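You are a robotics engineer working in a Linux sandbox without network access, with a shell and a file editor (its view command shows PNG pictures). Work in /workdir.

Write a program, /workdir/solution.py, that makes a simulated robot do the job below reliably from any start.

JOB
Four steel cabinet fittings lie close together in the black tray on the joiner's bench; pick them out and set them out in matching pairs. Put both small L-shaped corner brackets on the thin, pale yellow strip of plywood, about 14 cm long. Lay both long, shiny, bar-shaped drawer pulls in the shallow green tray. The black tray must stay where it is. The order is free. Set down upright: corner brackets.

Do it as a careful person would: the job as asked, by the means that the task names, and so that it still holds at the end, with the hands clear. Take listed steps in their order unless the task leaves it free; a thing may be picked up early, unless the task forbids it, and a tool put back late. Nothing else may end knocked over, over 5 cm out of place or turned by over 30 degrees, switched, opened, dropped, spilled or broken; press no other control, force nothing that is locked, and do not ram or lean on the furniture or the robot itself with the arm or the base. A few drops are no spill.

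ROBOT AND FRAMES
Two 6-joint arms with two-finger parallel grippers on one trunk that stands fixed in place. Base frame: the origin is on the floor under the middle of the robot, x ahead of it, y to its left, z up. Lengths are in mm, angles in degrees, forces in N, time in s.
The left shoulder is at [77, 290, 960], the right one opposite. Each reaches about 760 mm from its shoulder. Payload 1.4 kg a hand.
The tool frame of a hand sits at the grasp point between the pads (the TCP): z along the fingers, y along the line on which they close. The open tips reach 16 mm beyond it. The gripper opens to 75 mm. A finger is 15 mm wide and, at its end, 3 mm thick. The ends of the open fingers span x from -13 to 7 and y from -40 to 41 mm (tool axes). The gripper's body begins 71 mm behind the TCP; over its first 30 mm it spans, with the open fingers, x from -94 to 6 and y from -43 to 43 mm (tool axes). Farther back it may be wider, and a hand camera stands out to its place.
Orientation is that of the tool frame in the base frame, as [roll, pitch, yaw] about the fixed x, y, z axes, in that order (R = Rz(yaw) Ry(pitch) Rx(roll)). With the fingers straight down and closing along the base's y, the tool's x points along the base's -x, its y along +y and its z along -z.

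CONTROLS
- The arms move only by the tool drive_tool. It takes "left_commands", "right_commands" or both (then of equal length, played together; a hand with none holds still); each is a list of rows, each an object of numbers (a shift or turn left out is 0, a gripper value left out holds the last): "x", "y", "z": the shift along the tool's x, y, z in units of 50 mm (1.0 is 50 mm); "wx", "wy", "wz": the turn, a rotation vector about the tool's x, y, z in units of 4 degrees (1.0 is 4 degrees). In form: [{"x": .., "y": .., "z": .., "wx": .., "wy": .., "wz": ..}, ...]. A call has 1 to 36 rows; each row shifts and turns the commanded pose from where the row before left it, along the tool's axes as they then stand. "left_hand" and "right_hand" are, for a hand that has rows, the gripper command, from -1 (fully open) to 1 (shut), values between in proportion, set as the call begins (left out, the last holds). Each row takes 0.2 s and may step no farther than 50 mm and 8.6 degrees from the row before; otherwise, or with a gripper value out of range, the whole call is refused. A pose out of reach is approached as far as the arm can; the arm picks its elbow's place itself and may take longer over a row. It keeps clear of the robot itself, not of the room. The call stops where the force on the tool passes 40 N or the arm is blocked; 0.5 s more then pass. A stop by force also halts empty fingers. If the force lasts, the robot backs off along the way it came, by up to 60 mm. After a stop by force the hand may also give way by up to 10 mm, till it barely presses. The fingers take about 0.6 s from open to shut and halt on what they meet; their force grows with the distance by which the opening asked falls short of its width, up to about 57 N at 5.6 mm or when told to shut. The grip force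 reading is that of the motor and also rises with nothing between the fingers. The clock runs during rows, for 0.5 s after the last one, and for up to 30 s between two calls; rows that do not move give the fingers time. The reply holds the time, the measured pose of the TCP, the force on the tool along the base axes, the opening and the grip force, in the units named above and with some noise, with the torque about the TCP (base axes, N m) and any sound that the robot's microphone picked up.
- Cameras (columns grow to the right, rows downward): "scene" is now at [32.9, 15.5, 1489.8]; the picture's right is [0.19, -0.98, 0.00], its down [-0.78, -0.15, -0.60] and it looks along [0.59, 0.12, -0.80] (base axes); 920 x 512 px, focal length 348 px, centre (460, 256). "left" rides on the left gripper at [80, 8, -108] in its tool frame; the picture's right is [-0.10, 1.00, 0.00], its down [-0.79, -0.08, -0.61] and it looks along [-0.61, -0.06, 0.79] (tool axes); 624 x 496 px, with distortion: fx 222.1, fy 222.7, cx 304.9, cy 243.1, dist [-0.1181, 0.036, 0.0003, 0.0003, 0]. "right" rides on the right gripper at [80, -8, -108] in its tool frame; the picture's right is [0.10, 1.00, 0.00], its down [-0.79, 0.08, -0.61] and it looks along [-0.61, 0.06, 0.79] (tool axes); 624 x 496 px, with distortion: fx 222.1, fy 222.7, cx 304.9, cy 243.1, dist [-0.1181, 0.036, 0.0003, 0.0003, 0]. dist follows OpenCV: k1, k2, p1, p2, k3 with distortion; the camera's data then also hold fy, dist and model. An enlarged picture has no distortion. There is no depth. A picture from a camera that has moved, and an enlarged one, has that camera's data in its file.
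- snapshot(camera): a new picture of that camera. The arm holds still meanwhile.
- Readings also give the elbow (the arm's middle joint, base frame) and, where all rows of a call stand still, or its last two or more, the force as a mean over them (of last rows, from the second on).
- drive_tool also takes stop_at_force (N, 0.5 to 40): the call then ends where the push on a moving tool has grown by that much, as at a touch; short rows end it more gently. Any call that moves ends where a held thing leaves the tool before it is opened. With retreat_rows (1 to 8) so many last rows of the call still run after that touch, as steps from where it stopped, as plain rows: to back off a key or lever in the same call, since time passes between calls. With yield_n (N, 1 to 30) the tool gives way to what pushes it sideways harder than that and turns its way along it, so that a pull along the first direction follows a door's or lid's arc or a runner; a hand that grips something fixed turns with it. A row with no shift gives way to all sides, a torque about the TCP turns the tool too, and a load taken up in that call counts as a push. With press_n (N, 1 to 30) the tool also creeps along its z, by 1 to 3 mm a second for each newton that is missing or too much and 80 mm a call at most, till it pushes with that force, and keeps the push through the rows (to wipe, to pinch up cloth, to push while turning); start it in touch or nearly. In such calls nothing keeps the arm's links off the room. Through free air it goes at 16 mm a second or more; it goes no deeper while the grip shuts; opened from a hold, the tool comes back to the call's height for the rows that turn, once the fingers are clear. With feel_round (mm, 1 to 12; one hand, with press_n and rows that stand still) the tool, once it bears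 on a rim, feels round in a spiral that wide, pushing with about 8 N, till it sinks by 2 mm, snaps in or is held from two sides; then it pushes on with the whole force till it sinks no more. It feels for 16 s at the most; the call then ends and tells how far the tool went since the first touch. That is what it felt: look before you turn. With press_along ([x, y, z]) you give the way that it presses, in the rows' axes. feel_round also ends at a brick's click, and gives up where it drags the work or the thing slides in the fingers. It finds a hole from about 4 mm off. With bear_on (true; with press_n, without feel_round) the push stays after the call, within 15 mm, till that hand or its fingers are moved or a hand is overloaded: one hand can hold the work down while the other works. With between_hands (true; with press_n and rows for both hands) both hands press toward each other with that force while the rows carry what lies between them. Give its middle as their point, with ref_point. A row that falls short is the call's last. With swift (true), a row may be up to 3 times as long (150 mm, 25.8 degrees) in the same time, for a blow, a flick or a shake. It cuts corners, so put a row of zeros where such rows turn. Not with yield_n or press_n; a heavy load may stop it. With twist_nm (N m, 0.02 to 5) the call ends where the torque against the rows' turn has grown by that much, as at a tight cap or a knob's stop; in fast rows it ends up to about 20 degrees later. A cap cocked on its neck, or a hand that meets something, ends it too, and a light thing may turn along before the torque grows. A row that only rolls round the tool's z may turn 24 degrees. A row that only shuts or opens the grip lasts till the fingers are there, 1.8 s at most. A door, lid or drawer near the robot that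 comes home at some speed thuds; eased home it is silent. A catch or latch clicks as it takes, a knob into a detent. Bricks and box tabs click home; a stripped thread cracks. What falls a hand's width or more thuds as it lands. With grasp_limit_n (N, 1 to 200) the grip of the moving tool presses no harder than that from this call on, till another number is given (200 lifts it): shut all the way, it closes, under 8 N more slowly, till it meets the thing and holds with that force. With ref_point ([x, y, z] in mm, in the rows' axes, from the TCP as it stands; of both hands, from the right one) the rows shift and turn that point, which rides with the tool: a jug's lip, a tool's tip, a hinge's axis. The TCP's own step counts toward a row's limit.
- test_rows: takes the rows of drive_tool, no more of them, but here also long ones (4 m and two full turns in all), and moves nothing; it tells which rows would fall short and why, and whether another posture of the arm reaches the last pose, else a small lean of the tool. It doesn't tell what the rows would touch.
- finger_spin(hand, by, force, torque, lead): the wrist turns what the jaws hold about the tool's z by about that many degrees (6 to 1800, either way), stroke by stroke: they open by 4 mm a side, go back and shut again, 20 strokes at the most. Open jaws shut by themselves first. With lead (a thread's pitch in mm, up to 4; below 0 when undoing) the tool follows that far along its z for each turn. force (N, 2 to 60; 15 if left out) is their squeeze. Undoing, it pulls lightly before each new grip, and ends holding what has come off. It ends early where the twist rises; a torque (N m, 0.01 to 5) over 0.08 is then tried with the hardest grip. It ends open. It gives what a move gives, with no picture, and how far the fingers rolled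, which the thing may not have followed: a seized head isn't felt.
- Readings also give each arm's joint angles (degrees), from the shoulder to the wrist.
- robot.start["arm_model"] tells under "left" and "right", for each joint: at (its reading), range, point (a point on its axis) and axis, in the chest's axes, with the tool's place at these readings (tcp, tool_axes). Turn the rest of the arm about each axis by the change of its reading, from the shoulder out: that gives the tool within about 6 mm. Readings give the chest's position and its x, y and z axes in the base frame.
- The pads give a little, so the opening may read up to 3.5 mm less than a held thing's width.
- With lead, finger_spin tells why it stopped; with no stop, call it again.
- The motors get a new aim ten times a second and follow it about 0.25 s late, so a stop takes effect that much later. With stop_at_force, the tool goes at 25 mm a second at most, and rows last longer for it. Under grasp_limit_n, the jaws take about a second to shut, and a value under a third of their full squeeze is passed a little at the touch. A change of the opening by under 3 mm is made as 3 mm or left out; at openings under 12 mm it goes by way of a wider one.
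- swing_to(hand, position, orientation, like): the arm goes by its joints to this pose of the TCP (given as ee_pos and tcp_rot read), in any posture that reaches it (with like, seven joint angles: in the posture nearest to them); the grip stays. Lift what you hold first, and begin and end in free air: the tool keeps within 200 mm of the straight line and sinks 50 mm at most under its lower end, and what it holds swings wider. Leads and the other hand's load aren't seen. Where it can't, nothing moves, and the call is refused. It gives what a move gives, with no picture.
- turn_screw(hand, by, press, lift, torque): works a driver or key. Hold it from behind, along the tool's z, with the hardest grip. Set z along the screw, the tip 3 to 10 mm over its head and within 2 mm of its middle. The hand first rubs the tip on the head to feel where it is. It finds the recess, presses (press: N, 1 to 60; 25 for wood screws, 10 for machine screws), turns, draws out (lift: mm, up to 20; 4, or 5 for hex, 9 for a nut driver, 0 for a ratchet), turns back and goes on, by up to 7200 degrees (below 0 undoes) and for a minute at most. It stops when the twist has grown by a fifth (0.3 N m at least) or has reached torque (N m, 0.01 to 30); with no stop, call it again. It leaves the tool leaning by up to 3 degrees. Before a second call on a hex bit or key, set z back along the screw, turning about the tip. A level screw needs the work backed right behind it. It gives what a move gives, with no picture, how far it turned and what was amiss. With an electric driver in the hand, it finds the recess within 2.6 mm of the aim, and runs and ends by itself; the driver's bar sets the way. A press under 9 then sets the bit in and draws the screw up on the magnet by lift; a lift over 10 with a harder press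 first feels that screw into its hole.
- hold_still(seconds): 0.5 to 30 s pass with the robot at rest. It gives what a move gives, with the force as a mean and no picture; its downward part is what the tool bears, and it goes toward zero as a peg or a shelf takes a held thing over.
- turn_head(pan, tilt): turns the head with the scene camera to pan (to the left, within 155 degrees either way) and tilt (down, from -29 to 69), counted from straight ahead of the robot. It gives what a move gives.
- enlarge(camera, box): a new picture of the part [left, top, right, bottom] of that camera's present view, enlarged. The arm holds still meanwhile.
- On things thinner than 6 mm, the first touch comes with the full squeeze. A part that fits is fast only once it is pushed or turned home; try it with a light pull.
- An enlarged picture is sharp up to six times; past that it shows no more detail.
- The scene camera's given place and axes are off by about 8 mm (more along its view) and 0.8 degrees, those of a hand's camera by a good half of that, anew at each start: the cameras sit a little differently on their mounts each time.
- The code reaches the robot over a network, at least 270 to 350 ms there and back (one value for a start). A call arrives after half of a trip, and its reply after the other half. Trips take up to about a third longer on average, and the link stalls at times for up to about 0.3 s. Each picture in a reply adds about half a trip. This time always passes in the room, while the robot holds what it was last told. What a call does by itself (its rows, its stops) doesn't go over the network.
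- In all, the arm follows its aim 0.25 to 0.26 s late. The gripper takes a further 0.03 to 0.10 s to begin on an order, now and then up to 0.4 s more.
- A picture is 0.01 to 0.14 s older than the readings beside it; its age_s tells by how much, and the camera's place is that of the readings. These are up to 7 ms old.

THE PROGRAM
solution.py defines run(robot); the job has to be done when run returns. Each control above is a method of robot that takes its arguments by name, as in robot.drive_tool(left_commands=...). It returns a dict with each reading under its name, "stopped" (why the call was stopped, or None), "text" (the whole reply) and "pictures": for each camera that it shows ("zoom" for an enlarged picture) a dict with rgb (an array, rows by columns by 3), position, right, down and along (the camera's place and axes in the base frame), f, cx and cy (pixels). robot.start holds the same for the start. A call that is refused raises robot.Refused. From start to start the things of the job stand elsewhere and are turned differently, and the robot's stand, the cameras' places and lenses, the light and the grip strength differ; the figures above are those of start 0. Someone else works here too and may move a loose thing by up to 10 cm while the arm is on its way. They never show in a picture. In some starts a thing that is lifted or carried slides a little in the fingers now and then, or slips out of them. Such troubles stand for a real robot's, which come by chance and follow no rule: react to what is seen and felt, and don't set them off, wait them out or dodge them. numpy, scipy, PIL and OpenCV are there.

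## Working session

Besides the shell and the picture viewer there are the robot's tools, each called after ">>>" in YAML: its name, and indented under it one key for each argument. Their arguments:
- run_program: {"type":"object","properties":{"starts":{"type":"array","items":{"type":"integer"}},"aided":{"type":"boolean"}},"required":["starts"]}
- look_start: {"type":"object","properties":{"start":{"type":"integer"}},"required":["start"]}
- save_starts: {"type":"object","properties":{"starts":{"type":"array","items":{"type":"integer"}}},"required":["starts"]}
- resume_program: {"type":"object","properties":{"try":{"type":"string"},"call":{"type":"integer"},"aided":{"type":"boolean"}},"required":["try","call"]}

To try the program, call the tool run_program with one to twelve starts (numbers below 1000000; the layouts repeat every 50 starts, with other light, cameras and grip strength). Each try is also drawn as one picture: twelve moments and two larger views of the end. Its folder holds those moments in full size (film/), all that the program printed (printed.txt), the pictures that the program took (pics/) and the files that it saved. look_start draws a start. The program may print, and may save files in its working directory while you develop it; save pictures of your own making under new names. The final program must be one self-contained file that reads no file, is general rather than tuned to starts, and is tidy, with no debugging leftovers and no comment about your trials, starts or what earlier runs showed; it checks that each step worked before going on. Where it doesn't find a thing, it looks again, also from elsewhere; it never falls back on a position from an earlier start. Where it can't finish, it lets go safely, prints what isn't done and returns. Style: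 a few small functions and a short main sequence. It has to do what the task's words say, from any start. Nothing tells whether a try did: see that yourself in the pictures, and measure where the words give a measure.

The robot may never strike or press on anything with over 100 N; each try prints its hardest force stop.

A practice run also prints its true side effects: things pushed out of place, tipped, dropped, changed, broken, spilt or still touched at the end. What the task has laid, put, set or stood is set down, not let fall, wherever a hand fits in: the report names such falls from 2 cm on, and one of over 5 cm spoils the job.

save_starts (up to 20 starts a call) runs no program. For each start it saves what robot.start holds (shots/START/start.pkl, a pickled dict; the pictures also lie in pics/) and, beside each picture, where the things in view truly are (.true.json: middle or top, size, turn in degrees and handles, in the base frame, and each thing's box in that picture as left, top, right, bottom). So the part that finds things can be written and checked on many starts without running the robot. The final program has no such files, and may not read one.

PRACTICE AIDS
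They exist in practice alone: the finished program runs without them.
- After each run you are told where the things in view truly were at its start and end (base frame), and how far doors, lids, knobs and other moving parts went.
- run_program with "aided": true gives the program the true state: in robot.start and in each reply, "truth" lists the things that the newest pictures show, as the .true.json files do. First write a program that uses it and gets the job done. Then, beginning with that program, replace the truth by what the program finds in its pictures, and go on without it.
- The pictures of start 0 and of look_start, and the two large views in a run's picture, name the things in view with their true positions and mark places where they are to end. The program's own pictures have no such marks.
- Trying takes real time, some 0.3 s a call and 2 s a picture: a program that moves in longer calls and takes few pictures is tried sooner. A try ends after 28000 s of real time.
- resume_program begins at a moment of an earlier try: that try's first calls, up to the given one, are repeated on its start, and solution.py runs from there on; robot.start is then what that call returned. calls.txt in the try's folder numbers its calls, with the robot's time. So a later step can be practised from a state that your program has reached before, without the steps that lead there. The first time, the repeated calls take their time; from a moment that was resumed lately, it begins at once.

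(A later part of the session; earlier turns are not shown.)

```bash
cd /workdir; mkdir -p dev; cat > dev/summ.py <<'E'
import json,pickle
import numpy as np
for i in range(50):
    s=pickle.load(open(f'shots/{i}/start.pkl','rb'))
    seen={}
    for c in ['scene','left','right']:
        t=json.load(open(f'shots/{i}/pics/000_{c}.true.json'))['things']
        for o in t:
            if 'centre' in o:
                seen[(o['name'],tuple(o['centre']))]=o
    L=list(seen.values())
    tr=[o for o in L if o['name']=='screw tray'][0]
    c=np.array(tr['centre'])
    out=f"{i:2d} T{c[:2]} y{tr['yaw']:.0f} "
    for n,ab in [('kit tray','G'),('plywood shim','S'),('corner bracket','b'),('steel drawer pull','p')]:
        for o in sorted([o for o in L if o['name']==n],key=lambda o:o['centre']):
            d=np.array(o['centre'])-c
            if ab in 'GS': out+=f"{ab}({o['centre'][0]:.0f},{o['centre'][1]:.0f}|{d[0]:.0f},{d[1]:.0f},{o['yaw']:.0f}) "
            else: out+=f"{ab}({d[0]:.0f},{d[1]:.0f},{o['yaw']:.0f}) "
    out+=' '.join(sorted({o['name'] for o in L}-{'kit tray','plywood shim','corner bracket','steel drawer pull','screw tray','ash caul'}))
    print(out, 'f',s['pictures']['scene']['f'])
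E
python3 dev/summ.py
```

```text
 0 T[590.  40.] y0 G(590,170|0,130,0) S(570,-186|-20,-226,133) b(-44,-33,0) b(16,-33,0) p(-10,0,0) p(-5,34,0)  f 348.3
 1 T[540. -10.] y0 G(540,120|0,130,0) S(520,-243|-20,-233,-151) b(-44,-33,0) b(16,-33,0) p(-10,0,0) p(-5,34,0)  f 403.0
 2 T[540.  40.] y0 G(510,182|-30,142,-2) S(488,-102|-52,-142,-48) b(-44,-33,0) b(16,-33,0) p(-10,0,0) p(-5,34,0)  f 380.7
 3 T[540.  40.] y0 G(499,173|-41,133,-177) S(446,-83|-94,-123,-176) b(-44,-33,0) b(16,-33,0) p(-10,0,0) p(-5,34,0)  f 339.6
 4 T[490.  90.] y0 G(494,238|4,148,0) S(413,-72|-77,-162,159) b(-44,-33,0) b(16,-33,0) p(-10,0,0) p(-5,34,0) bed slat f 373.4
 5 T[540.  40.] y0 G(513,181|-27,141,-179) S(483,-210|-57,-250,12) b(-44,-33,0) b(16,-33,0) p(-10,0,0) p(-5,34,0)  f 389.9
 6 T[540.  90.] y0 G(504,225|-36,135,174) S(503,-141|-37,-231,126) b(-44,-33,0) b(16,-33,0) p(-10,0,0) p(-5,34,0)  f 320.1
 7 T[540.  40.] y0 G(540,170|0,130,0) S(546,-150|6,-190,-3) b(-44,-33,0) b(16,-33,0) p(-10,0,0) p(-5,34,0)  f 319.1
 8 T[540.  90.] y0 G(540,220|0,130,0) S(509,-83|-31,-173,112) b(-44,-33,0) b(16,-33,0) p(-10,0,0) p(-5,34,0)  f 381.2
 9 T[540.  40.] y0 G(540,170|0,130,0) S(561,-199|21,-239,-94) b(-44,-33,0) b(16,-33,0) p(-10,0,0) p(-5,34,0)  f 344.9
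10 T[490.  40.] y0 G(545,178|55,138,-2) S(488,-165|-2,-205,-22) b(-44,-33,0) b(16,-33,0) p(-10,0,0) p(-5,34,0)  f 410.4
11 T[590.  40.] y0 G(590,170|0,130,0) S(521,-206|-69,-246,121) b(-44,-33,0) b(16,-33,0) p(-10,0,0) p(-5,34,0)  f 396.5
12 T[490.  40.] y0 G(490,170|0,130,0) S(499,-106|9,-146,-84) b(-44,-33,0) b(16,-33,0) p(-10,0,0) p(-5,34,0)  f 337.4
13 T[490. -10.] y0 G(498,126|8,136,1) S(391,-168|-99,-158,102) b(-44,-33,0) b(16,-33,0) p(-10,0,0) p(-5,34,0)  f 389.2
14 T[540.  40.] y0 G(540,170|0,130,0) S(522,-144|-18,-184,-17) b(-44,-33,0) b(16,-33,0) p(-10,0,0) p(-5,34,0)  f 412.5
15 T[540. -10.] y0 G(540,120|0,130,0) S(509,-200|-31,-190,-89) b(-44,-33,0) b(16,-33,0) p(-10,0,0) p(-5,34,0)  f 378.8
16 T[540.  40.] y0 G(540,170|0,130,0) S(496,-120|-44,-160,142) b(-44,-33,0) b(16,-33,0) p(-10,0,0) p(-5,34,0)  f 392.3
17 T[590.  90.] y0 G(590,220|0,130,0) S(582,-107|-8,-197,-29) b(-44,-33,0) b(16,-33,0) p(-10,0,0) p(-5,34,0)  f 327.4
18 T[540.  40.] y0 G(540,170|0,130,0) S(555,-145|15,-185,136) b(-44,-33,0) b(16,-33,0) p(-10,0,0) p(-5,34,0)  f 319.1
19 T[490.  90.] y0 G(490,220|0,130,0) S(366,-79|-124,-169,-150) b(-44,-33,0) b(16,-33,0) p(-10,0,0) p(-5,34,0) bed slat f 331.8
20 T[490.  90.] y0 G(490,220|0,130,0) S(526,-136|36,-226,61) b(-44,-33,0) b(16,-33,0) p(-10,0,0) p(-5,34,0)  f 409.9
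21 T[590.  40.] y0 G(590,170|0,130,0) S(565,-191|-25,-231,116) b(-44,-33,0) b(16,-33,0) p(-10,0,0) p(-5,34,0)  f 388.8
22 T[490.  40.] y0 G(490,170|0,130,0) S(467,-113|-23,-153,174) b(-44,-33,0) b(16,-33,0) p(-10,0,0) p(-5,34,0)  f 383.8
23 T[540.  90.] y0 G(540,220|0,130,0) S(526,-104|-14,-194,95) b(-44,-33,0) b(16,-33,0) p(-10,0,0) p(-5,34,0)  f 329.6
24 T[540.  40.] y0 G(540,170|0,130,0) S(557,-157|17,-197,-138) b(-44,-33,0) b(16,-33,0) p(-10,0,0) p(-5,34,0)  f 316.0
25 T[540.  40.] y0 G(540,170|0,130,0) S(539,-142|-1,-182,-111) b(-44,-33,0) b(16,-33,0) p(-10,0,0) p(-5,34,0)  f 320.7
26 T[540.  40.] y0 G(576,176|36,136,179) S(616,-86|76,-126,168) b(-44,-33,0) b(16,-33,0) p(-10,0,0) p(-5,34,0)  f 347.6
27 T[490. -10.] y0 G(497,117|7,127,178) S(449,-218|-41,-208,-173) b(-44,-33,0) b(16,-33,0) p(-10,0,0) p(-5,34,0)  f 362.9
28 T[490.  40.] y0 G(490,170|0,130,0) S(483,-195|-7,-235,-5) b(-44,-33,0) b(16,-33,0) p(-10,0,0) p(-5,34,0)  f 327.1
29 T[540.  40.] y0 G(560,173|20,133,174) S(422,-177|-118,-217,-33) b(-44,-33,0) b(16,-33,0) p(-10,0,0) p(-5,34,0)  f 316.6
30 T[490.  40.] y0 G(509,178|19,138,-2) S(495,-203|5,-243,28) b(-44,-33,0) b(16,-33,0) p(-10,0,0) p(-5,34,0)  f 329.6
31 T[590.  90.] y0 G(590,220|0,130,0) S(492,-74|-98,-164,-118) b(-44,-33,0) b(16,-33,0) p(-10,0,0) p(-5,34,0)  f 416.2
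32 T[540. -10.] y0 G(540,120|0,130,0) S(440,-206|-100,-196,121) b(-44,-33,0) b(16,-33,0) p(-10,0,0) p(-5,34,0)  f 318.8
33 T[540.  90.] y0 G(540,220|0,130,0) S(589,-101|49,-191,48) b(-44,-33,0) b(16,-33,0) p(-10,0,0) p(-5,34,0)  f 325.2
34 T[590.  90.] y0 G(590,220|0,130,0) S(485,-27|-105,-117,167) b(-44,-33,0) b(16,-33,0) p(-10,0,0) p(-5,34,0)  f 371.1
35 T[490.  40.] y0 G(490,170|0,130,0) S(494,-181|4,-221,-63) b(-44,-33,0) b(16,-33,0) p(-10,0,0) p(-5,34,0)  f 327.4
36 T[590. -10.] y0 S(547,-231|-43,-221,178) b(-44,-33,0) b(16,-33,0) p(-10,0,0) p(-5,34,0)  f 315.0
37 T[490. -10.] y0 G(490,120|0,130,0) S(340,-97|-150,-87,79) b(-44,-33,0) b(16,-33,0) p(-10,0,0) p(-5,34,0)  f 399.1
38 T[540. -10.] y0 G(495,132|-45,142,177) S(395,-108|-145,-98,105) b(-44,-33,0) b(16,-33,0) p(-10,0,0) p(-5,34,0)  f 364.4
39 T[490.  90.] y0 G(412,229|-78,139,1) S(359,25|-131,-65,-97) b(-44,-33,0) b(16,-33,0) p(-10,0,0) p(-5,34,0) bed slat f 400.6
40 T[540.  90.] y0 G(585,224|45,134,-6) S(467,-123|-73,-213,166) b(-44,-33,0) b(16,-33,0) p(-10,0,0) p(-5,34,0)  f 308.2
41 T[540.  40.] y0 G(603,181|63,141,-178) S(568,-116|28,-156,-110) b(-44,-33,0) b(16,-33,0) p(-10,0,0) p(-5,34,0)  f 307.6
42 T[540. -10.] y0 G(540,120|0,130,0) S(554,-157|14,-147,116) b(-44,-33,0) b(16,-33,0) p(-10,0,0) p(-5,34,0)  f 418.1
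43 T[590.  40.] y0 G(590,170|0,130,0) S(498,-185|-92,-225,-158) b(-44,-33,0) b(16,-33,0) p(-10,0,0) p(-5,34,0)  f 359.2
44 T[490.  90.] y0 G(527,225|37,135,0) S(468,-147|-22,-237,-51) b(-44,-33,0) b(16,-33,0) p(-10,0,0) p(-5,34,0) bed slat f 330.0
45 T[590.  90.] y0 G(543,233|-47,143,4) S(479,-121|-111,-211,103) b(-44,-33,0) b(16,-33,0) p(-10,0,0) p(-5,34,0)  f 389.4
46 T[540.  40.] y0 G(558,176|18,136,-175) S(467,-155|-73,-195,-4) b(-44,-33,0) b(16,-33,0) p(-10,0,0) p(-5,34,0)  f 354.5
47 T[590.  90.] y0 G(655,226|65,136,-177) S(487,-65|-103,-155,78) b(-44,-33,0) b(16,-33,0) p(-10,0,0) p(-5,34,0)  f 404.5
48 T[540.  40.] y0 G(549,169|9,129,2) S(492,-128|-48,-168,116) b(-44,-33,0) b(16,-33,0) p(-10,0,0) p(-5,34,0)  f 339.4
49 T[540.  40.] y0 G(540,170|0,130,0) S(609,-134|69,-174,154) b(-44,-33,0) b(16,-33,0) p(-10,0,0) p(-5,34,0)  f 407.2
```

```bash
cd /workdir; python3 -c "
from PIL import Image
ims=[Image.open(f'shots/{i}/pics/000_scene.png').convert('RGB') for i in [1,2,4,13]]
W=Image.new('RGB',(1840,1024))
for k,im in enumerate(ims): W.paste(im,((k%2)*920,(k//2)*512))
W.save('dev/m.png')
"
```

```text
(no output)
```

View /workdir/dev/m.png

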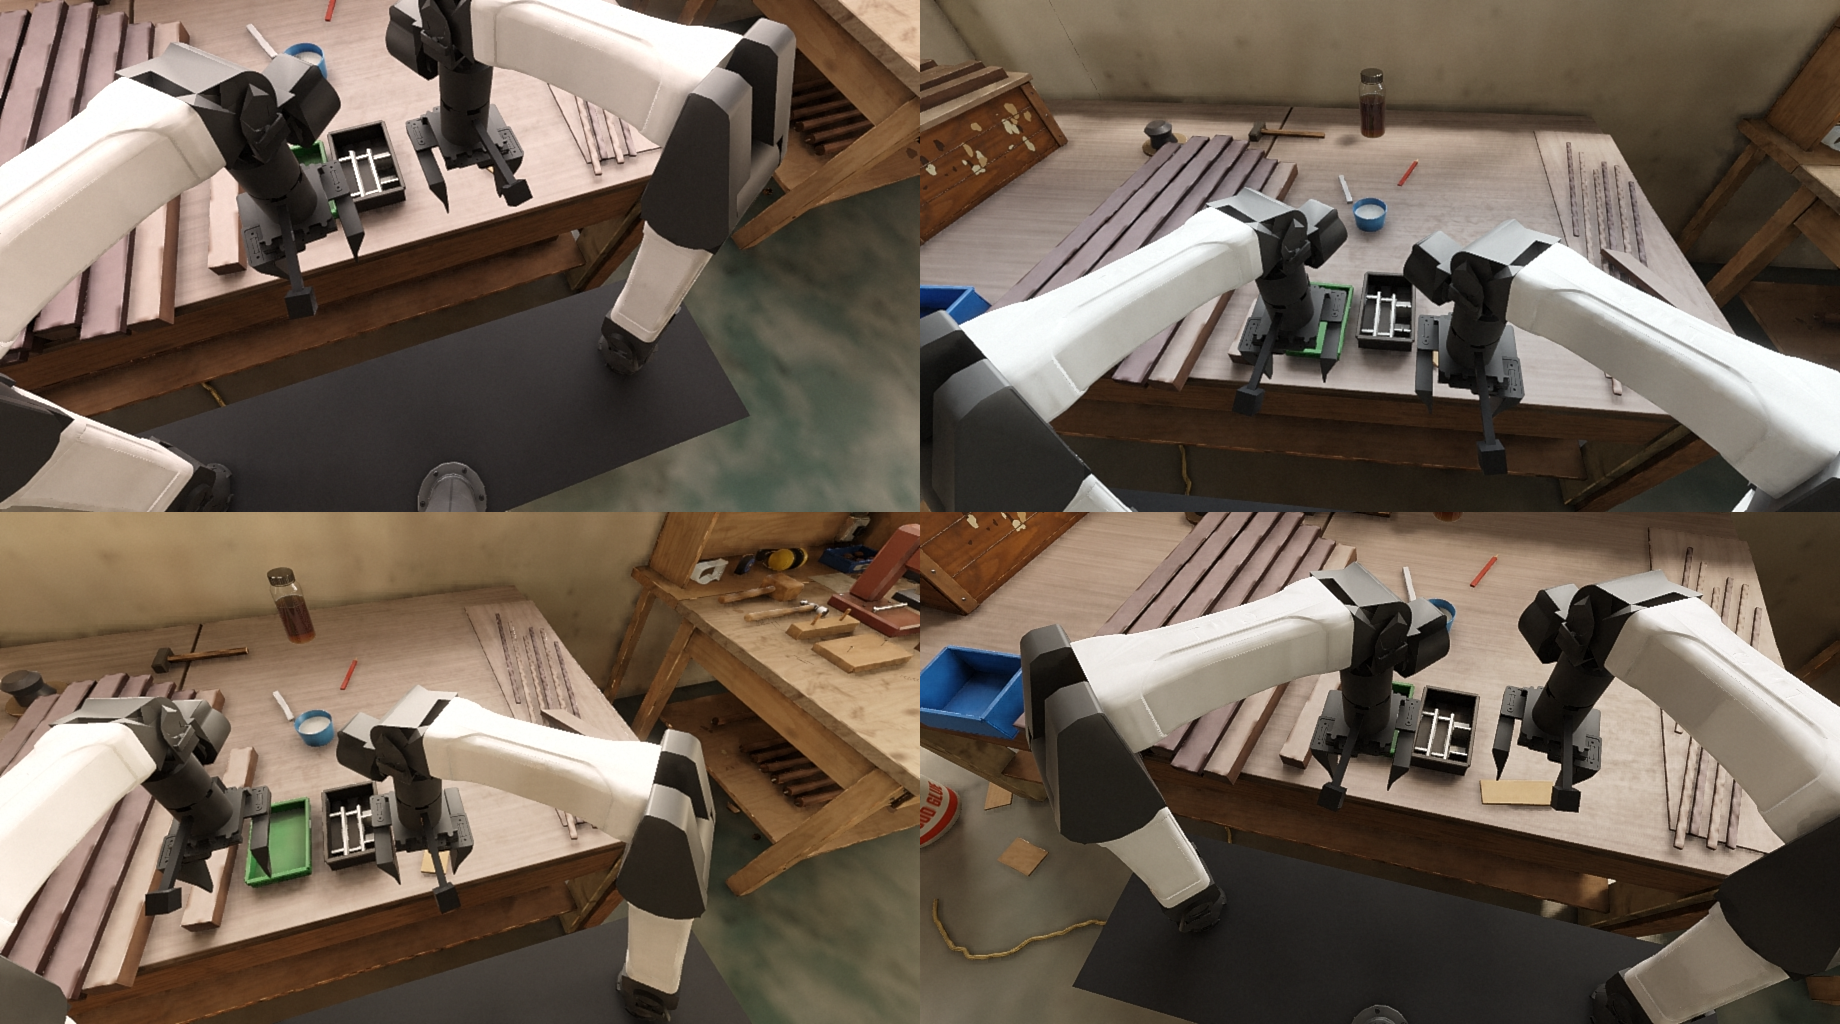

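```bash
cd /workdir; cat > solution.py <<'E'
import numpy as np, pickle
from scipy.spatial.transform import Rotation as Rot

DOWN = np.diag([-1., 1., -1.])
LOG = []
def rz(d): return Rot.from_euler('z', d, degrees=True).as_matrix()
def ry(d): return Rot.from_euler('y', d, degrees=True).as_matrix()
def pose(r, h):
    return np.array(r[h+'_ee_pos'], float), Rot.from_euler('xyz', r[h+'_tcp_rot'], degrees=True).as_matrix()
def rows(p0, R0, p1, R1, step=40., turn=7., n=None):
    rv = Rot.from_matrix(R0.T @ R1).as_rotvec(degrees=True)
    n = n or int(max(1, np.ceil(np.linalg.norm(p1-p0)/step), np.ceil(np.linalg.norm(rv)/turn)))
    out = []
    for i in range(n):
        R = R0 @ Rot.from_rotvec(rv*i/n, degrees=True).as_matrix()
        d = R.T @ (p1-p0)/n/50
        out.append(dict(zip(('x','y','z','wx','wy','wz'), map(float, [*d, *(rv/n/4)]))))
    return out
def run(robot):
    r = robot.start
    cmd = {h: pose(r, h) for h in ('left','right')}
    def log(tag, r):
        LOG.append((tag, r))
        print('==', tag, list(r.get('pictures', {})), r.get('stopped'))
    def go(h, p, R, **kw):
        p = np.array(p, float)
        r = robot.drive_tool(**{h+'_commands': rows(*cmd[h], p, R)+[{}]}, **kw)
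        cmd[h] = (p, R)
        log('go', r)
        q, Q = pose(r, h)
        print(h, 'cmd', p, 'got', q, 'err', (q-p).round(1), Rot.from_matrix(Q@R.T).as_rotvec(degrees=True).round(1), r[h+'_contact_force'], r[h+'_joint angles'], r['time'])
        return r
    T = [t for t in r['truth'] if t['name']=='screw tray'] if isinstance(r['truth'], list) else [t for t in r['truth']['things'] if t['name']=='screw tray']
    c = np.array(T[0]['centre'])
    r = go('left', [300, 400, 1050], DOWN)
    print(r['text'])
    go('right', [300, -400, 1050], DOWN)
    r = robot.turn_head(pan=0, tilt=52); log('head', r); print(r['text'])
    r = robot.snapshot(camera='scene'); log('scene', r); print(r['text'])
    b = [t for t in (r['truth'] if isinstance(r['truth'], list) else r['truth']['things']) if t['name']=='screw tray'][0]['box']
    cx, cy = (b[0]+b[2])//2, (b[1]+b[3])//2
    r = robot.enlarge(camera='scene', box=[cx-60, cy-45, cx+60, cy+45]); log('zoom', r); print(r['text'])
    r = robot.enlarge(camera='scene', box=[cx-150, cy-80, cx+150, cy+80]); log('zoom', r)
    go('right', [c[0]-50, c[1], 960], DOWN)
    r = robot.snapshot(camera='right'); log('right', r)
    go('right', [c[0]-20, c[1], 890], DOWN)
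    r = robot.snapshot(camera='right'); log('right', r)
    r = robot.enlarge(camera='right', box=[200, 100, 420, 320]); log('zoom', r); print(r['text'])
    go('right', [c[0], c[1]-30, 890], rz(60)@DOWN)
    r = robot.snapshot(camera='right'); log('right', r)
    r = robot.enlarge(camera='right', box=[200, 100, 420, 320]); log('zoom', r)
    go('right', [c[0], c[1]-30, 890], rz(-60)@DOWN)
    r = robot.snapshot(camera='right'); log('right', r)
    r = robot.enlarge(camera='right', box=[200, 100, 420, 320]); log('zoom', r)
    go('right', [c[0], c[1]-30, 890], DOWN, right_hand=1)
    r = robot.snapshot(camera='right'); log('right', r)
    pickle.dump(LOG, open('log.pkl','wb'))
E
```

```text
(no output)
```

>>> run_program:
  starts: [2]
  aided: true

```text
start 2: the program crashed; ended at 7 s after 4 calls; force stops 0; side effects: none; picture: runs/004_start2/film.png
truly, at the start (base frame, mm): corner bracket middle [496.0, 7.0, 824.0], turned 0.0 degrees; plywood shim middle [488.0, -102.0, 804.0], turned -48.0 degrees; corner bracket middle [556.0, 7.0, 824.0], turned 0.0 degrees; steel drawer pull middle [530.0, 40.0, 809.0], turned 0.0 degrees; kit tray top [510.0, 182.0, 804.0], turned -2.0 degrees; steel drawer pull middle [535.0, 74.0, 809.0], turned 0.0 degrees; kit tray middle [510.0, 182.0, 815.0], turned -2.0 degrees; screw tray middle [540.0, 40.0, 822.0], turned 0.0 degrees; ash caul middle [610.0, 300.0, 817.0], turned -5.0 degrees
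truly, at the end (base frame, mm): corner bracket middle [496.0, 7.0, 824.0], turned 0.0 degrees; plywood shim middle [488.0, -102.0, 804.0], turned -48.0 degrees; corner bracket middle [556.0, 7.0, 824.0], turned 0.0 degrees; steel drawer pull middle [530.0, 40.0, 809.0], turned 0.0 degrees; kit tray top [510.0, 182.0, 804.0], turned -2.0 degrees; steel drawer pull middle [535.0, 74.0, 809.0], turned 0.0 degrees; kit tray middle [510.0, 182.0, 815.0], turned -2.0 degrees; ash caul middle [610.0, 300.0, 817.0], turned -5.0 degrees; screw tray middle [540.0, 40.0, 822.0], turned 0.0 degrees
[0.1, -0.6, -1.3] [-5.8, 3.7, 0.0, 88.9, 87.4, 90.3, -5.4] 2.0
time: 2.0
left_ee_pos: [298.7, 329.4, 1031.7]
left_tcp_rot: [179.7, -0.1, -179.6]
left_contact_force: [0.1, -0.6, -1.3]
left_wrist_torque: [0.03, 0.0, 0.01]
left_grip_width: 75.0
left_grasp_force: 0.1
left_joint angles: [-5.8, 3.7, 0.0, 88.9, 87.4, 90.3, -5.4]
left_elbow: [97.0, 304.0, 1222.9]
left hand out of reach, approached as far as the arm can: row 6 (row 6: joint 4 at its end (1 is at the shoulder); short by 36.0 mm and 0.0 degrees)
right_ee_pos: [263.0, -76.9, 1000.9]
right_tcp_rot: [-179.8, 0.4, -179.8]
right_contact_force: [0.2, -0.5, 0.1]
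right_wrist_torque: [-0.02, 0.0, -0.02]
right_grip_width: 75.0
right_grasp_force: 0.0
right_joint angles: [42.3, 13.4, 0.0, 84.7, 81.7, 90.4, 42.1]
right_elbow: [120.0, -245.1, 1217.1]
left joints allow a turn about the tool's z of: [100.0, -110.0]
chest position: [0.1, -0.2, 960.1]
chest axes: [[1.0, 0.0, 0.0], [0.0, 1.0, 0.0], [0.0, 0.0, 1.0]]
head pan, tilt: [5.0, 46.1]
== go [] None
right cmd [ 300. -400. 1050.] got [ 289.8 -316.7 1034.9] err [-10.2  83.3 -15.1] [-0.7 -0.6 -0.2] [-2.0, 1.1, -0.4] [-3.1, 1.1, 0.0, 90.8, 87.5, 90.6, -2.9] 4.3
== head [] None
time: 5.8
left_ee_pos: [298.8, 329.4, 1031.8]
left_tcp_rot: [179.7, -0.1, -179.6]
left_contact_force: [-0.9, 0.2, -1.4]
left_wrist_torque: [0.02, 0.0, 0.02]
left_grip_width: 75.0
left_grasp_force: 0.0
left_joint angles: [-5.8, 3.7, 0.0, 88.9, 87.4, 90.3, -5.4]
left_elbow: [97.0, 304.0, 1222.9]
right_ee_pos: [289.9, -316.7, 1034.9]
right_tcp_rot: [-179.3, 0.6, 179.8]
right_contact_force: [-2.2, 0.5, -1.8]
right_wrist_torque: [-0.07, -0.05, -0.04]
right_grip_width: 75.0
right_grasp_force: 0.1
right_joint angles: [-3.1, 1.1, 0.0, 90.8, 87.4, 90.7, -2.9]
right_elbow: [85.1, -300.9, 1223.9]
chest position: [0.1, -0.2, 960.1]
chest axes: [[1.0, 0.0, 0.0], [0.0, 1.0, 0.0], [0.0, 0.0, 1.0]]
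head pan, tilt: [0.0, 52.0]
== scene ['scene'] None
taken
Traceback (most recent call last):
  File "solution.py", line 40, in run
    b = [t for t in (r['truth'] if isinstance(r['truth'], list) else r['truth']['things']) if t['name']=='screw tray'][0]['box']
        ~~~~~~~~~~~~~~~~~~~~~~~~~~~~~~~~~~~~~~~~~~~~~~~~~~~~~~~~~~~~~~~~~~~~~~~~~~~~~~~~~~~~~~~~~~~~~~~~~~~~~~~~~~~~~~~~~^^^^^^^
KeyError: 'box'
```

```bash
cd /workdir; ls -R runs/004_start2; cat runs/004_start2/calls.txt | cut -c1-300; python3 - <<'E'
s=open('solution.py').read()
s=s.replace("""    b = [t for t in (r['truth'] if isinstance(r['truth'], list) else r['truth']['things']) if t['name']=='screw tray'][0]['box']
    cx, cy = (b[0]+b[2])//2, (b[1]+b[3])//2
""","""    print(r['truth'])
    P = r['pictures']['scene']; d = c-P['position']
    cx, cy = int(P['cx']+P['f']*(d@P['right'])/(d@P['along'])), int(P['cy']+P['f']*(d@P['down'])/(d@P['along']))
""")
s=s.replace("[300, 400, 1050]","[300, 400, 1000]").replace("[300, -400, 1050]","[300, -400, 1000]")
open('solution.py','w').write(s)
E
```

```text
runs/004_start2:
calls.txt
film
film.png
pics
printed.txt
solution.py

runs/004_start2/film:
00_0s.png
01_0s.png
02_6s.png
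03_6s.png
04_6s.png
05_6s.png
06_6s.png
07_6s.png
08_6s.png
09_6s.png
10_7s.png
11_7s.png

runs/004_start2/pics:
000_left.json
000_left.png
000_right.json
000_right.png
000_scene.json
000_scene.png
005_scene.json
005_scene.png
1 2.0 s drive_tool
2 4.3 s drive_tool
3 5.8 s turn_head
4 6.3 s snapshot
```

>>> run_program:
  starts: [2]
  aided: true

```text
start 2: the program ran to its end; ended at 29 s after 19 calls; force stops 0; side effects: none; picture: runs/005_start2/film.png
truly, at the start (base frame, mm): corner bracket middle [496.0, 7.0, 824.0], turned 0.0 degrees; plywood shim middle [488.0, -102.0, 804.0], turned -48.0 degrees; corner bracket middle [556.0, 7.0, 824.0], turned 0.0 degrees; steel drawer pull middle [530.0, 40.0, 809.0], turned 0.0 degrees; kit tray top [510.0, 182.0, 804.0], turned -2.0 degrees; steel drawer pull middle [535.0, 74.0, 809.0], turned 0.0 degrees; kit tray middle [510.0, 182.0, 815.0], turned -2.0 degrees; screw tray middle [540.0, 40.0, 822.0], turned 0.0 degrees; ash caul middle [610.0, 300.0, 817.0], turned -5.0 degrees
truly, at the end (base frame, mm): corner bracket middle [496.0, 7.0, 824.0], turned 0.0 degrees; plywood shim middle [488.0, -102.0, 804.0], turned -48.0 degrees; corner bracket middle [556.0, 7.0, 824.0], turned 0.0 degrees; steel drawer pull middle [530.0, 40.0, 809.0], turned 0.0 degrees; kit tray top [510.0, 182.0, 804.0], turned -2.0 degrees; steel drawer pull middle [535.0, 74.0, 809.0], turned 0.0 degrees; screw tray middle [540.0, 40.0, 822.0], turned 0.0 degrees; kit tray middle [510.0, 182.0, 815.0], turned -2.0 degrees; ash caul middle [610.0, 300.0, 817.0], turned -5.0 degrees; bed slat middle [694.0, 470.0, 848.0], turned -4.0 degrees; bed slat middle [705.0, 420.0, 820.0], turned -4.0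 degrees
e': [140.0, 50.0, 8.0], 'yaw': -48.0, 'tilt': 0, 'foot_top_z': [800.0, 808.0]}, {'name': 'corner bracket', 'centre': [556.0, 7.0, 824.0], 'size': [40.0, 32.0, 40.0], 'yaw': 0.0, 'tilt': 0, 'foot_top_z': [804.0, 844.0]}, {'name': 'steel drawer pull', 'centre': [530.0, 40.0, 809.0], 'size': [120.0, 34.0, 11.0], 'yaw': 0.0, 'tilt': 2, 'foot_top_z': [803.0, 815.0]}, {'name': 'kit tray', 'top': [510.0, 182.0, 804.0], 'size': [154.0, 94.0], 'yaw': -2.0}, {'name': 'steel drawer pull', 'centre': [535.0, 74.0, 809.0], 'size': [120.0, 34.0, 11.0], 'yaw': 0.0, 'tilt': 1, 'foot_top_z': [803.0, 815.0]}, {'name': 'kit tray', 'centre': [510.0, 182.0, 815.0], 'size': [170.0, 110.0, 30.0], 'yaw': -2.0, 'tilt': 0, 'foot_top_z': [800.0, 830.0]}, {'name': 'ash caul', 'centre': [610.0, 300.0, 817.0], 'size': [420.0, 50.0, 35.0], 'yaw': -5.0, 'tilt': 0, 'foot_top_z': [800.0, 835.0]}, {'name': 'mitred rail', 'centre': [654.0, -563.0, 822.0], 'size': [270.0, 44.0, 18.0], 'yaw': 33.0, 'tilt': 3, 'foot_top_z': [806.0, 837.0]}, {'name': 'bed slat', 'centre': [694.0, 470.0, 848.0], 'size': [740.0, 56.0, 16.0], 'yaw': -4.0, 'tilt': 0, 'foot_top_z': [840.0, 856.0]}, {'name': 'bed slat', 'centre': [705.0, 420.0, 820.0], 'size': [740.0, 56.0, 40.0], 'yaw': -4.0, 'tilt': 0, 'foot_top_z': [800.0, 840.0]}]
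== zoom ['zoom'] None
5.69 times; it has an f, cx and cy of its own
== zoom ['zoom'] None
== go [] None
right cmd [490.  40. 960.] got [ 417.5 -127.8  975.7] err [ -72.5 -167.8   15.7] [ 0.3 -0.6  0.2] [-4.7, -2.9, -2.4] [23.2, 39.3, 0.0, 52.4, 87.6, 90.0, 23.0] 11.6
== right ['right'] None
== go [] None
right cmd [520.  40. 890.] got [ 447.5 -124.1  910.7] err [ -72.5 -164.1   20.7] [ 0.3 -0.9  0. ] [0.4, 1.1, 2.1] [22.2, 46.0, 0.0, 55.9, 77.2, 90.0, 22.2] 13.7
== right ['right'] None
== zoom ['zoom'] None
2.12 times; it has an f, cx and cy of its own
== go [] None
right cmd [540.  10. 890.] got [ 467.1 -158.2  897.9] err [ -72.9 -168.2    7.9] [-0.3  0.6 -0.6] [-5.1, -2.2, -2.3] [22.7, 48.0, 0.0, 55.4, 77.2, 90.1, -36.7] 17.8
== right ['right'] None
== zoom ['zoom'] None
== go [] None
right cmd [540.  10. 890.] got [ 467.2 -154.9  898.9] err [ -72.8 -164.9    8.9] [-0.1  0.6  0.6] [6.4, 1.7, 1.2] [14.0, 41.2, 0.0, 67.0, 72.4, 89.9, 73.4] 23.8
== right ['right'] None
== zoom ['zoom'] None
== go [] None
right cmd [540.  10. 890.] got [ 468.6 -157.3  907.1] err [ -71.4 -167.3   17.1] [ 0.3 -0.6 -0.5] [-6.7, -3.2, -1.2] [17.4, 49.3, 0.0, 50.9, 79.1, 89.9, 17.9] 28.0
== right ['right'] None
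```

```bash
cd /workdir; ls runs/005_start2 runs/005_start2/pics; head -c 1800 runs/005_start2/printed.txt
```

```text
runs/005_start2:
calls.txt
film
film.png
log.pkl
pics
printed.txt
solution.py

runs/005_start2/pics:
000_left.json
000_left.png
000_right.json
000_right.png
000_scene.json
000_scene.png
005_scene.json
005_scene.png
006_zoom.json
006_zoom.png
007_zoom.json
007_zoom.png
009_right.json
009_right.png
012_right.json
012_right.png
013_zoom.json
013_zoom.png
015_right.json
015_right.png
016_zoom.json
016_zoom.png
019_right.json
019_right.png
021_zoom.json
021_zoom.png
023_right.json
023_right.png
== go [] None
left cmd [ 300.  400. 1000.] got [ 297.7  400.2 1000.2] err [-2.3  0.2  0.2] [ 0.2  0.2 -0. ] [-2.6, -2.2, -1.7] [-19.4, 6.1, 0.0, 93.6, 80.5, 90.3, -19.3] 2.4
time: 2.4
left_ee_pos: [297.7, 400.2, 1000.2]
left_tcp_rot: [179.8, -0.2, 180.0]
left_contact_force: [-2.6, -2.2, -1.7]
left_wrist_torque: [0.07, 0.05, 0.04]
left_grip_width: 75.0
left_grasp_force: 0.1
left_joint angles: [-19.4, 6.1, 0.0, 93.6, 80.5, 90.3, -19.3]
left_elbow: [105.0, 316.0, 1222.9]
right_ee_pos: [263.0, -76.9, 1000.9]
right_tcp_rot: [-179.8, 0.4, -179.8]
right_contact_force: [-0.1, -0.8, -0.1]
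right_wrist_torque: [-0.02, 0.0, -0.02]
right_grip_width: 75.0
right_grasp_force: 0.0
right_joint angles: [42.3, 13.4, 0.0, 84.7, 81.7, 90.4, 42.1]
right_elbow: [120.0, -245.1, 1217.1]
left joints allow a turn about the tool's z of: [100.0, -140.0]
chest position: [0.1, -0.2, 960.1]
chest axes: [[1.0, 0.0, 0.0], [0.0, 1.0, 0.0], [0.0, 0.0, 1.0]]
head pan, tilt: [5.0, 46.1]
== go [] None
right cmd [ 300. -400. 1000.] got [ 296.2 -400.6  999.6] err [-3.8 -0.6 -0.4] [-0.7  0.1 -0.2] [-2.9, 1.7, -2.2] [-19.4, 5.6, 0.0, 94.3, 80.0, 90.7, -19.2] 5.4
== head [] None
time: 6.9
left_ee_pos: [297.9, 400.0, 1000.3]
left_tcp_rot: [179.8, -0.2, 180.0]
left_contact_force: [-2.0, -1.0, -2.2]
left_wrist_torque: [0.04, 0.03, 0.05]
left_grip_width: 75.0
left_grasp_force: 0.1
left_joint angles: [-19.4, 6.1, 0.0, 93.5, 80.5, 90.3, -19.3]
left_elbow: [105.0, 316.0, 1222.9]
right_ee_pos: [297.0, -400.7, 1000.0]
right_tcp_rot: [-179.3, -0.1, 179.8]
right_contact_force: [-2.6, 1.1, -2.2]
right_wrist_torque: [-0.07, 0.0, -0.04]
right_grip_width: 75.0
right_grasp_force: 0.0
right_joint angles: [-19.4, 5.7, 0.0, 94.1, 80.0, 90.7, -19.2]
right_elbow: [103.9, -315.0, 1222.9]
chest position: [0.1, -0.2, 960.1]
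chest axes: [
```

View /workdir/runs/005_start2/film.png

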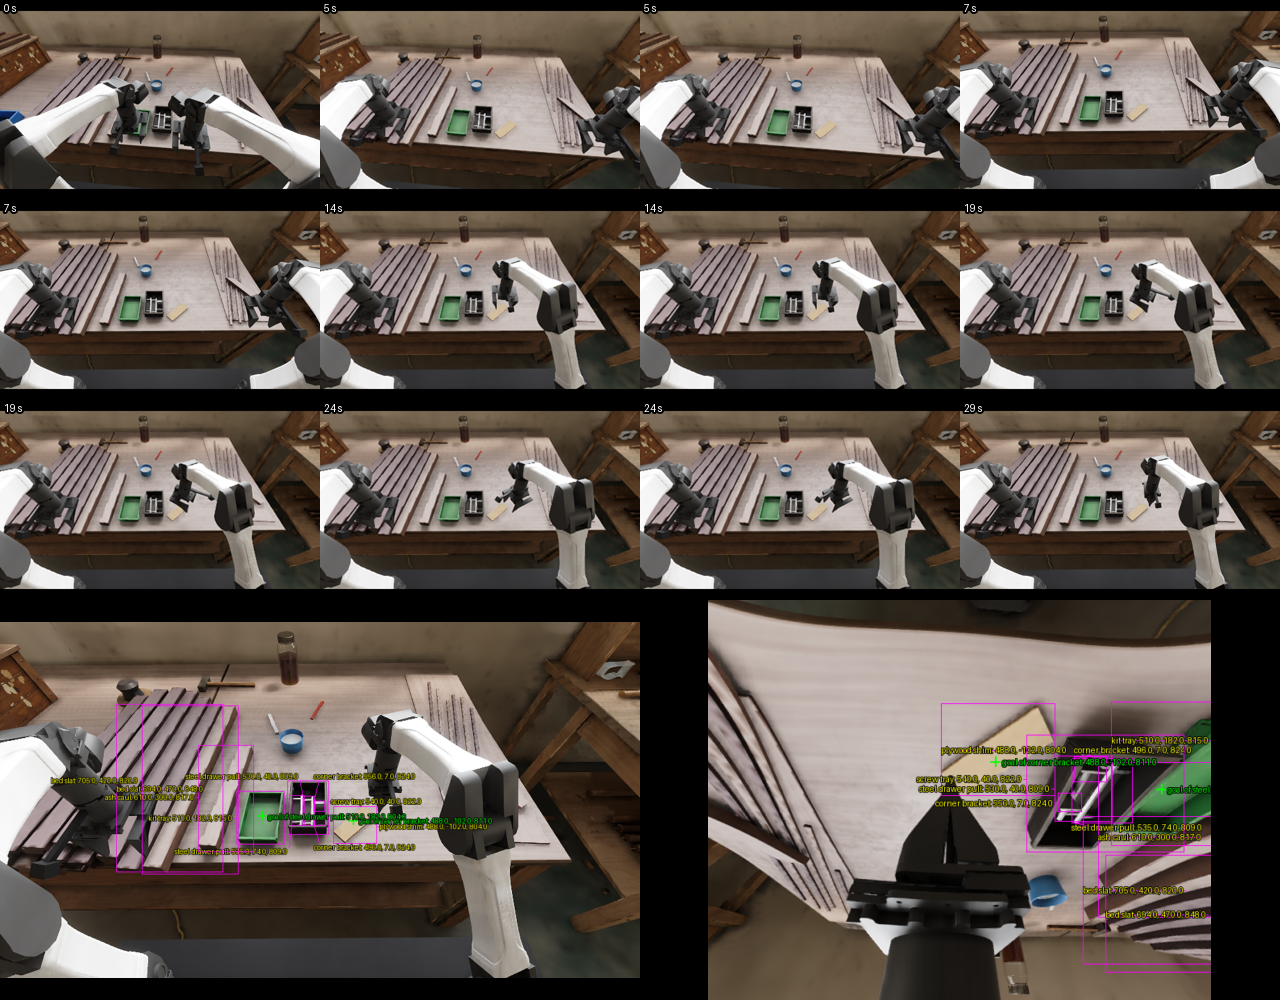

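View /workdir/runs/005_start2/pics/006_zoom.png

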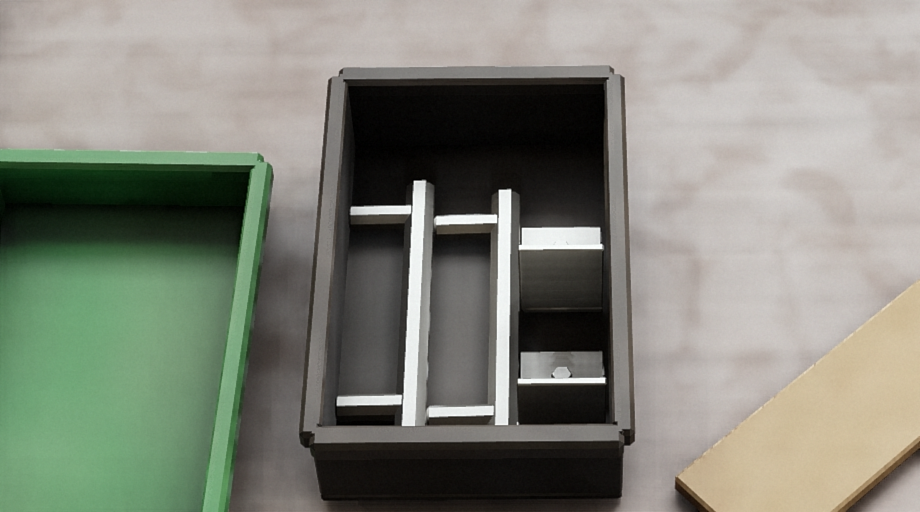

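```bash
cd /workdir; cat > dev/kin.py <<'E'
import numpy as np, pickle
from scipy.spatial.transform import Rotation as Rot
from scipy.optimize import least_squares
S=pickle.load(open('/workdir/shots/2/start.pkl','rb'))
M=S['arm_model']
DOWN=np.diag([-1.,1,-1])
def rz(d): return Rot.from_euler('z', d, degrees=True).as_matrix()
def ry(d): return Rot.from_euler('y', d, degrees=True).as_matrix()
def rx(d): return Rot.from_euler('x', d, degrees=True).as_matrix()
def fk(h,q,M=M):
    m=M[h]; p=np.array(m['tcp'],float); R=np.array(m['tool_axes']).T
    for j in range(6,-1,-1):
        a=np.array(m['axis'][j])
        if not a.any(): continue
        Q=Rot.from_rotvec(a/np.linalg.norm(a)*np.radians(q[j]-m['at'][j])).as_matrix()
        o=np.array(m['point'][j]); p=o+Q@(p-o); R=Q@R
    return p+[0,0,960],R
def ik(h,p,R,q0=None):
    idx=[0,1,3,4,5,6]
    q=np.array(M[h]['at'] if q0 is None else q0,float)
    def f(x):
        q[idx]=x; a,A=fk(h,q)
        return np.r_[a-p,200*Rot.from_matrix(A@R.T).as_rotvec()]
    s=least_squares(f,q[idx].copy())
    q[idx]=s.x
    return q.round(1),np.abs(s.fun).max()
if __name__=='__main__':
    print(fk('right',[17.4, 49.3, 0.0, 50.9, 79.1, 89.9, 17.9]))
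    for h in ['right','left']:
      for x,y in [(440,-43),(490,57),(546,7),(606,57),(600,124),(655,226),(340,-97),(600,-240)]:
        for z in [815,860,900,940]:
            print(h,x,y,z,ik(h,np.array([x,y,z]),DOWN))
E
python3 dev/kin.py
```

```text
(array([ 469.10966911, -157.39116035,  907.03767774]), array([[-0.99992735,  0.00870664,  0.01120463],
       [ 0.00878688,  0.99996014,  0.00522483],
       [-0.01117063,  0.00534715, -0.99994982]]))
right 440 -43 815 (array([31.2, 59.2,  0. , 53.7, 67.1, 90. , 31.2]), np.float64(1.7053025658242404e-13))
right 440 -43 860 (array([31.2, 57.9,  0. , 45.9, 76.2, 90. , 31.2]), np.float64(3.410605131648481e-13))
right 440 -43 900 (array([31.2, 59.7,  0. , 33.3, 87. , 90. , 31.2]), np.float64(1.2557848094729707e-09))
right 440 -43 940 (array([ 31.2,  64.9,   0. ,  13.8, 100.2,  89.9,  31.3]), np.float64(3.330601571058712))
right 490 57 815 (array([36.9, 79.6,  0. , 13.8, 77.4, 89.9, 37.9]), np.float64(25.212862127239372))
right 490 57 860 (array([36.9, 74.9,  0. , 13.8, 80.8, 89.8, 38.1]), np.float64(28.68958305280595))
right 490 57 900 (array([36.8, 70.8,  0. , 13.8, 83.4, 89.7, 38.3]), np.float64(32.84376567408471))
right 490 57 940 (array([36.8, 66.7,  0. , 13.8, 85.5, 89.5, 38.5]), np.float64(37.94782217129737))
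right 546 7 815 (array([30. , 79.8,  0. , 13.8, 74.6, 89.9, 31.1]), np.float64(35.51454318361769))
right 546 7 860 (array([30. , 75.1,  0. , 13.8, 77.9, 89.8, 31.2]), np.float64(39.30112574536821))
right 546 7 900 (array([29.9, 71. ,  0. , 13.8, 80.4, 89.7, 31.4]), np.float64(43.82882408774925))
right 546 7 940 (array([29.9, 67. ,  0. , 13.8, 82.5, 89.6, 31.6]), np.float64(49.406960856076964))
right 606 57 815 (array([31.1, 81. ,  0. , 13.8, 62.8, 90.1, 33.3]), np.float64(66.63670960796763))
right 606 57 860 (array([31. , 76.7,  0. , 13.8, 65.8, 89.9, 33.4]), np.float64(70.01462192552846))
right 606 57 900 (array([31. , 72.9,  0. , 13.8, 68.1, 89.8, 33.6]), np.float64(74.04384448577225))
right 606 57 940 (array([31. , 69.2,  0. , 13.8, 70. , 89.6, 33.8]), np.float64(79.0064831944036))
right 600 124 815 (array([35.9, 81.8,  0. , 13.8, 57.7, 90.3, 38.8]), np.float64(74.81087066386671))
right 600 124 860 (array([35.9, 77.6,  0. , 13.8, 60.7, 90.1, 39. ]), np.float64(77.75016691290134))
right 600 124 900 (array([35.8, 74. ,  0. , 13.8, 62.9, 89.9, 39.2]), np.float64(81.26224984097871))
right 600 124 940 (array([35.8, 70.4,  0. , 13.8, 64.7, 89.7, 39.4]), np.float64(85.59002447276104))
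right 655 226 815 (array([39.5, 84.7,  0. , 13.8, 41.5, 91.3, 44. ]), np.float64(107.09278095281094))
right 655 226 860 (array([39.5, 80.9,  0. , 13.8, 44.1, 91. , 44.2]), np.float64(109.54926254918497))
right 655 226 900 (array([39.4, 77.7,  0. , 13.8, 46. , 90.8, 44.5]), np.float64(112.38690965778686))
right 655 226 940 (array([39.4, 74.5,  0. , 13.8, 47.7, 90.6, 44.7]), np.float64(115.82806358466864))
right 340 -97 815 (array([ 32.1,  33. ,   0. , 100.7,  46.3,  90. ,  32.1]), np.float64(1.3642420526593924e-12))
right 340 -97 860 (array([32.1, 28.8,  0. , 96.2, 55.1, 90. , 32.1]), np.float64(1.1368683772161603e-13))
right 340 -97 900 (array([32.1, 26.2,  0. , 90.5, 63.3, 90. , 32.1]), np.float64(2.842170943040401e-14))
right 340 -97 940 (array([32.1, 24.8,  0. , 83.3, 71.9, 90. , 32.1]), np.float64(9.036966730491258e-10))
right 600 -240 815 (array([ 5.9, 79.4,  0. , 13.8, 78.4, 90. ,  6. ]), np.float64(29.03713095563815))
right 600 -240 860 (array([ 5.8, 74.7,  0. , 13.8, 81.8, 90. ,  6. ]), np.float64(33.77847645322297))
right 600 -240 900 (array([ 5.8, 70.5,  0. , 13.8, 84.4, 89.9,  6.1]), np.float64(39.44790225252902))
right 600 -240 940 (array([ 5.8, 66.3,  0. , 13.8, 86.5, 89.9,  6.1]), np.float64(46.451791258581565))
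left 440 -43 815 (array([38.9, 79.4,  0. , 13.8, 84.4, 90. , 39.2]), np.float64(6.643961632993789))
left 440 -43 860 (array([38.9, 74.4,  0. , 13.8, 87.9, 89.9, 39.4]), np.float64(10.307089888344265))
left 440 -43 900 (array([38.9, 70. ,  0. , 13.8, 90.6, 89.8, 39.6]), np.float64(14.641515809917504))
left 440 -43 940 (array([38.8, 65.7,  0. , 13.8, 92.9, 89.7, 39.8]), np.float64(19.923771173027124))
left 490 57 815 (array([27.1, 79.4,  0. , 13.8, 86.1, 90. , 27.2]), np.float64(2.2600723814705193))
left 490 57 860 (array([27.1, 74.3,  0. , 13.8, 89.8, 90. , 27.3]), np.float64(6.657395240814331))
left 490 57 900 (array([27.1, 69.8,  0. , 13.8, 92.5, 89.9, 27.4]), np.float64(11.885784153240259))
left 490 57 940 (array([27. , 65.4,  0. , 13.8, 94.8, 89.8, 27.6]), np.float64(18.291203286275763))
left 546 7 815 (array([28.9, 79.7,  0. , 13.8, 75.6, 89.9, 29.9]), np.float64(33.05706290921594))
left 546 7 860 (array([28.8, 75. ,  0. , 13.8, 79. , 89.8, 30. ]), np.float64(36.94141208824836))
left 546 7 900 (array([28.8, 70.9,  0. , 13.8, 81.5, 89.7, 30.1]), np.float64(41.58519072720354))
left 546 7 940 (array([28.7, 66.9,  0. , 13.8, 83.6, 89.6, 30.3]), np.float64(47.30472132783423))
left 606 57 815 (array([22.3, 80. ,  0. , 13.8, 70.8, 90. , 23.4]), np.float64(49.706899900323585))
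left 606 57 860 (array([22.3, 75.5,  0. , 13.8, 74. , 89.9, 23.5]), np.float64(53.76766205130086))
left 606 57 900 (array([22.2, 71.5,  0. , 13.8, 76.4, 89.8, 23.6]), np.float64(58.6114573680633))
left 606 57 940 (array([22.2, 67.6,  0. , 13.8, 78.4, 89.7, 23.8]), np.float64(64.5812258461346))
left 600 124 815 (array([16.7, 79.6,  0. , 13.8, 75. , 90. , 17.3]), np.float64(38.54451246550442))
left 600 124 860 (array([16.7, 75. ,  0. , 13.8, 78.4, 89.9, 17.4]), np.float64(42.94415926572405))
left 600 124 900 (array([16.7, 70.9,  0. , 13.8, 80.9, 89.8, 17.5]), np.float64(48.197999076639896))
left 600 124 940 (array([16.6, 66.9,  0. , 13.8, 82.9, 89.8, 17.6]), np.float64(54.67960132194205))
left 655 226 815 (array([ 6.6, 80. ,  0. , 13.8, 70. , 90. ,  6.9]), np.float64(56.33019910417219))
left 655 226 860 (array([ 6.6, 75.5,  0. , 13.8, 73.2, 90. ,  7. ]), np.float64(60.850086641789844))
left 655 226 900 (array([ 6.6, 71.5,  0. , 13.8, 75.6, 89.9,  7. ]), np.float64(66.22211021297143))
left 655 226 940 (array([ 6.6, 67.6,  0. , 13.8, 77.6, 89.9,  7. ]), np.float64(72.84268171626388))
left 340 -97 815 (array([50.8, 65.7,  0. , 41.2, 73.2, 90. , 50.8]), np.float64(2.2737367544323206e-13))
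left 340 -97 860 (array([50.8, 66.9,  0. , 28.4, 84.6, 90. , 50.8]), np.float64(7.732410267635714e-10))
left 340 -97 900 (array([50.8, 69.7,  0. , 13.8, 95.4, 89.9, 50.9]), np.float64(3.248411792039137))
left 340 -97 940 (array([50.7, 65.2,  0. , 13.8, 97.8, 89.8, 51.2]), np.float64(9.392374184644575))
left 600 -240 815 (array([42.8, 83.9,  0. , 13.8, 46.3, 91. , 47.2]), np.float64(91.45708365999153))
left 600 -240 860 (array([42.7, 80. ,  0. , 13.8, 49. , 90.7, 47.4]), np.float64(93.68090672256643))
left 600 -240 900 (array([42.7, 76.6,  0. , 13.8, 51. , 90.5, 47.6]), np.float64(96.3285972543256))
left 600 -240 940 (array([42.6, 73.3,  0. , 13.8, 52.7, 90.3, 47.9]), np.float64(99.58003637224007))
```

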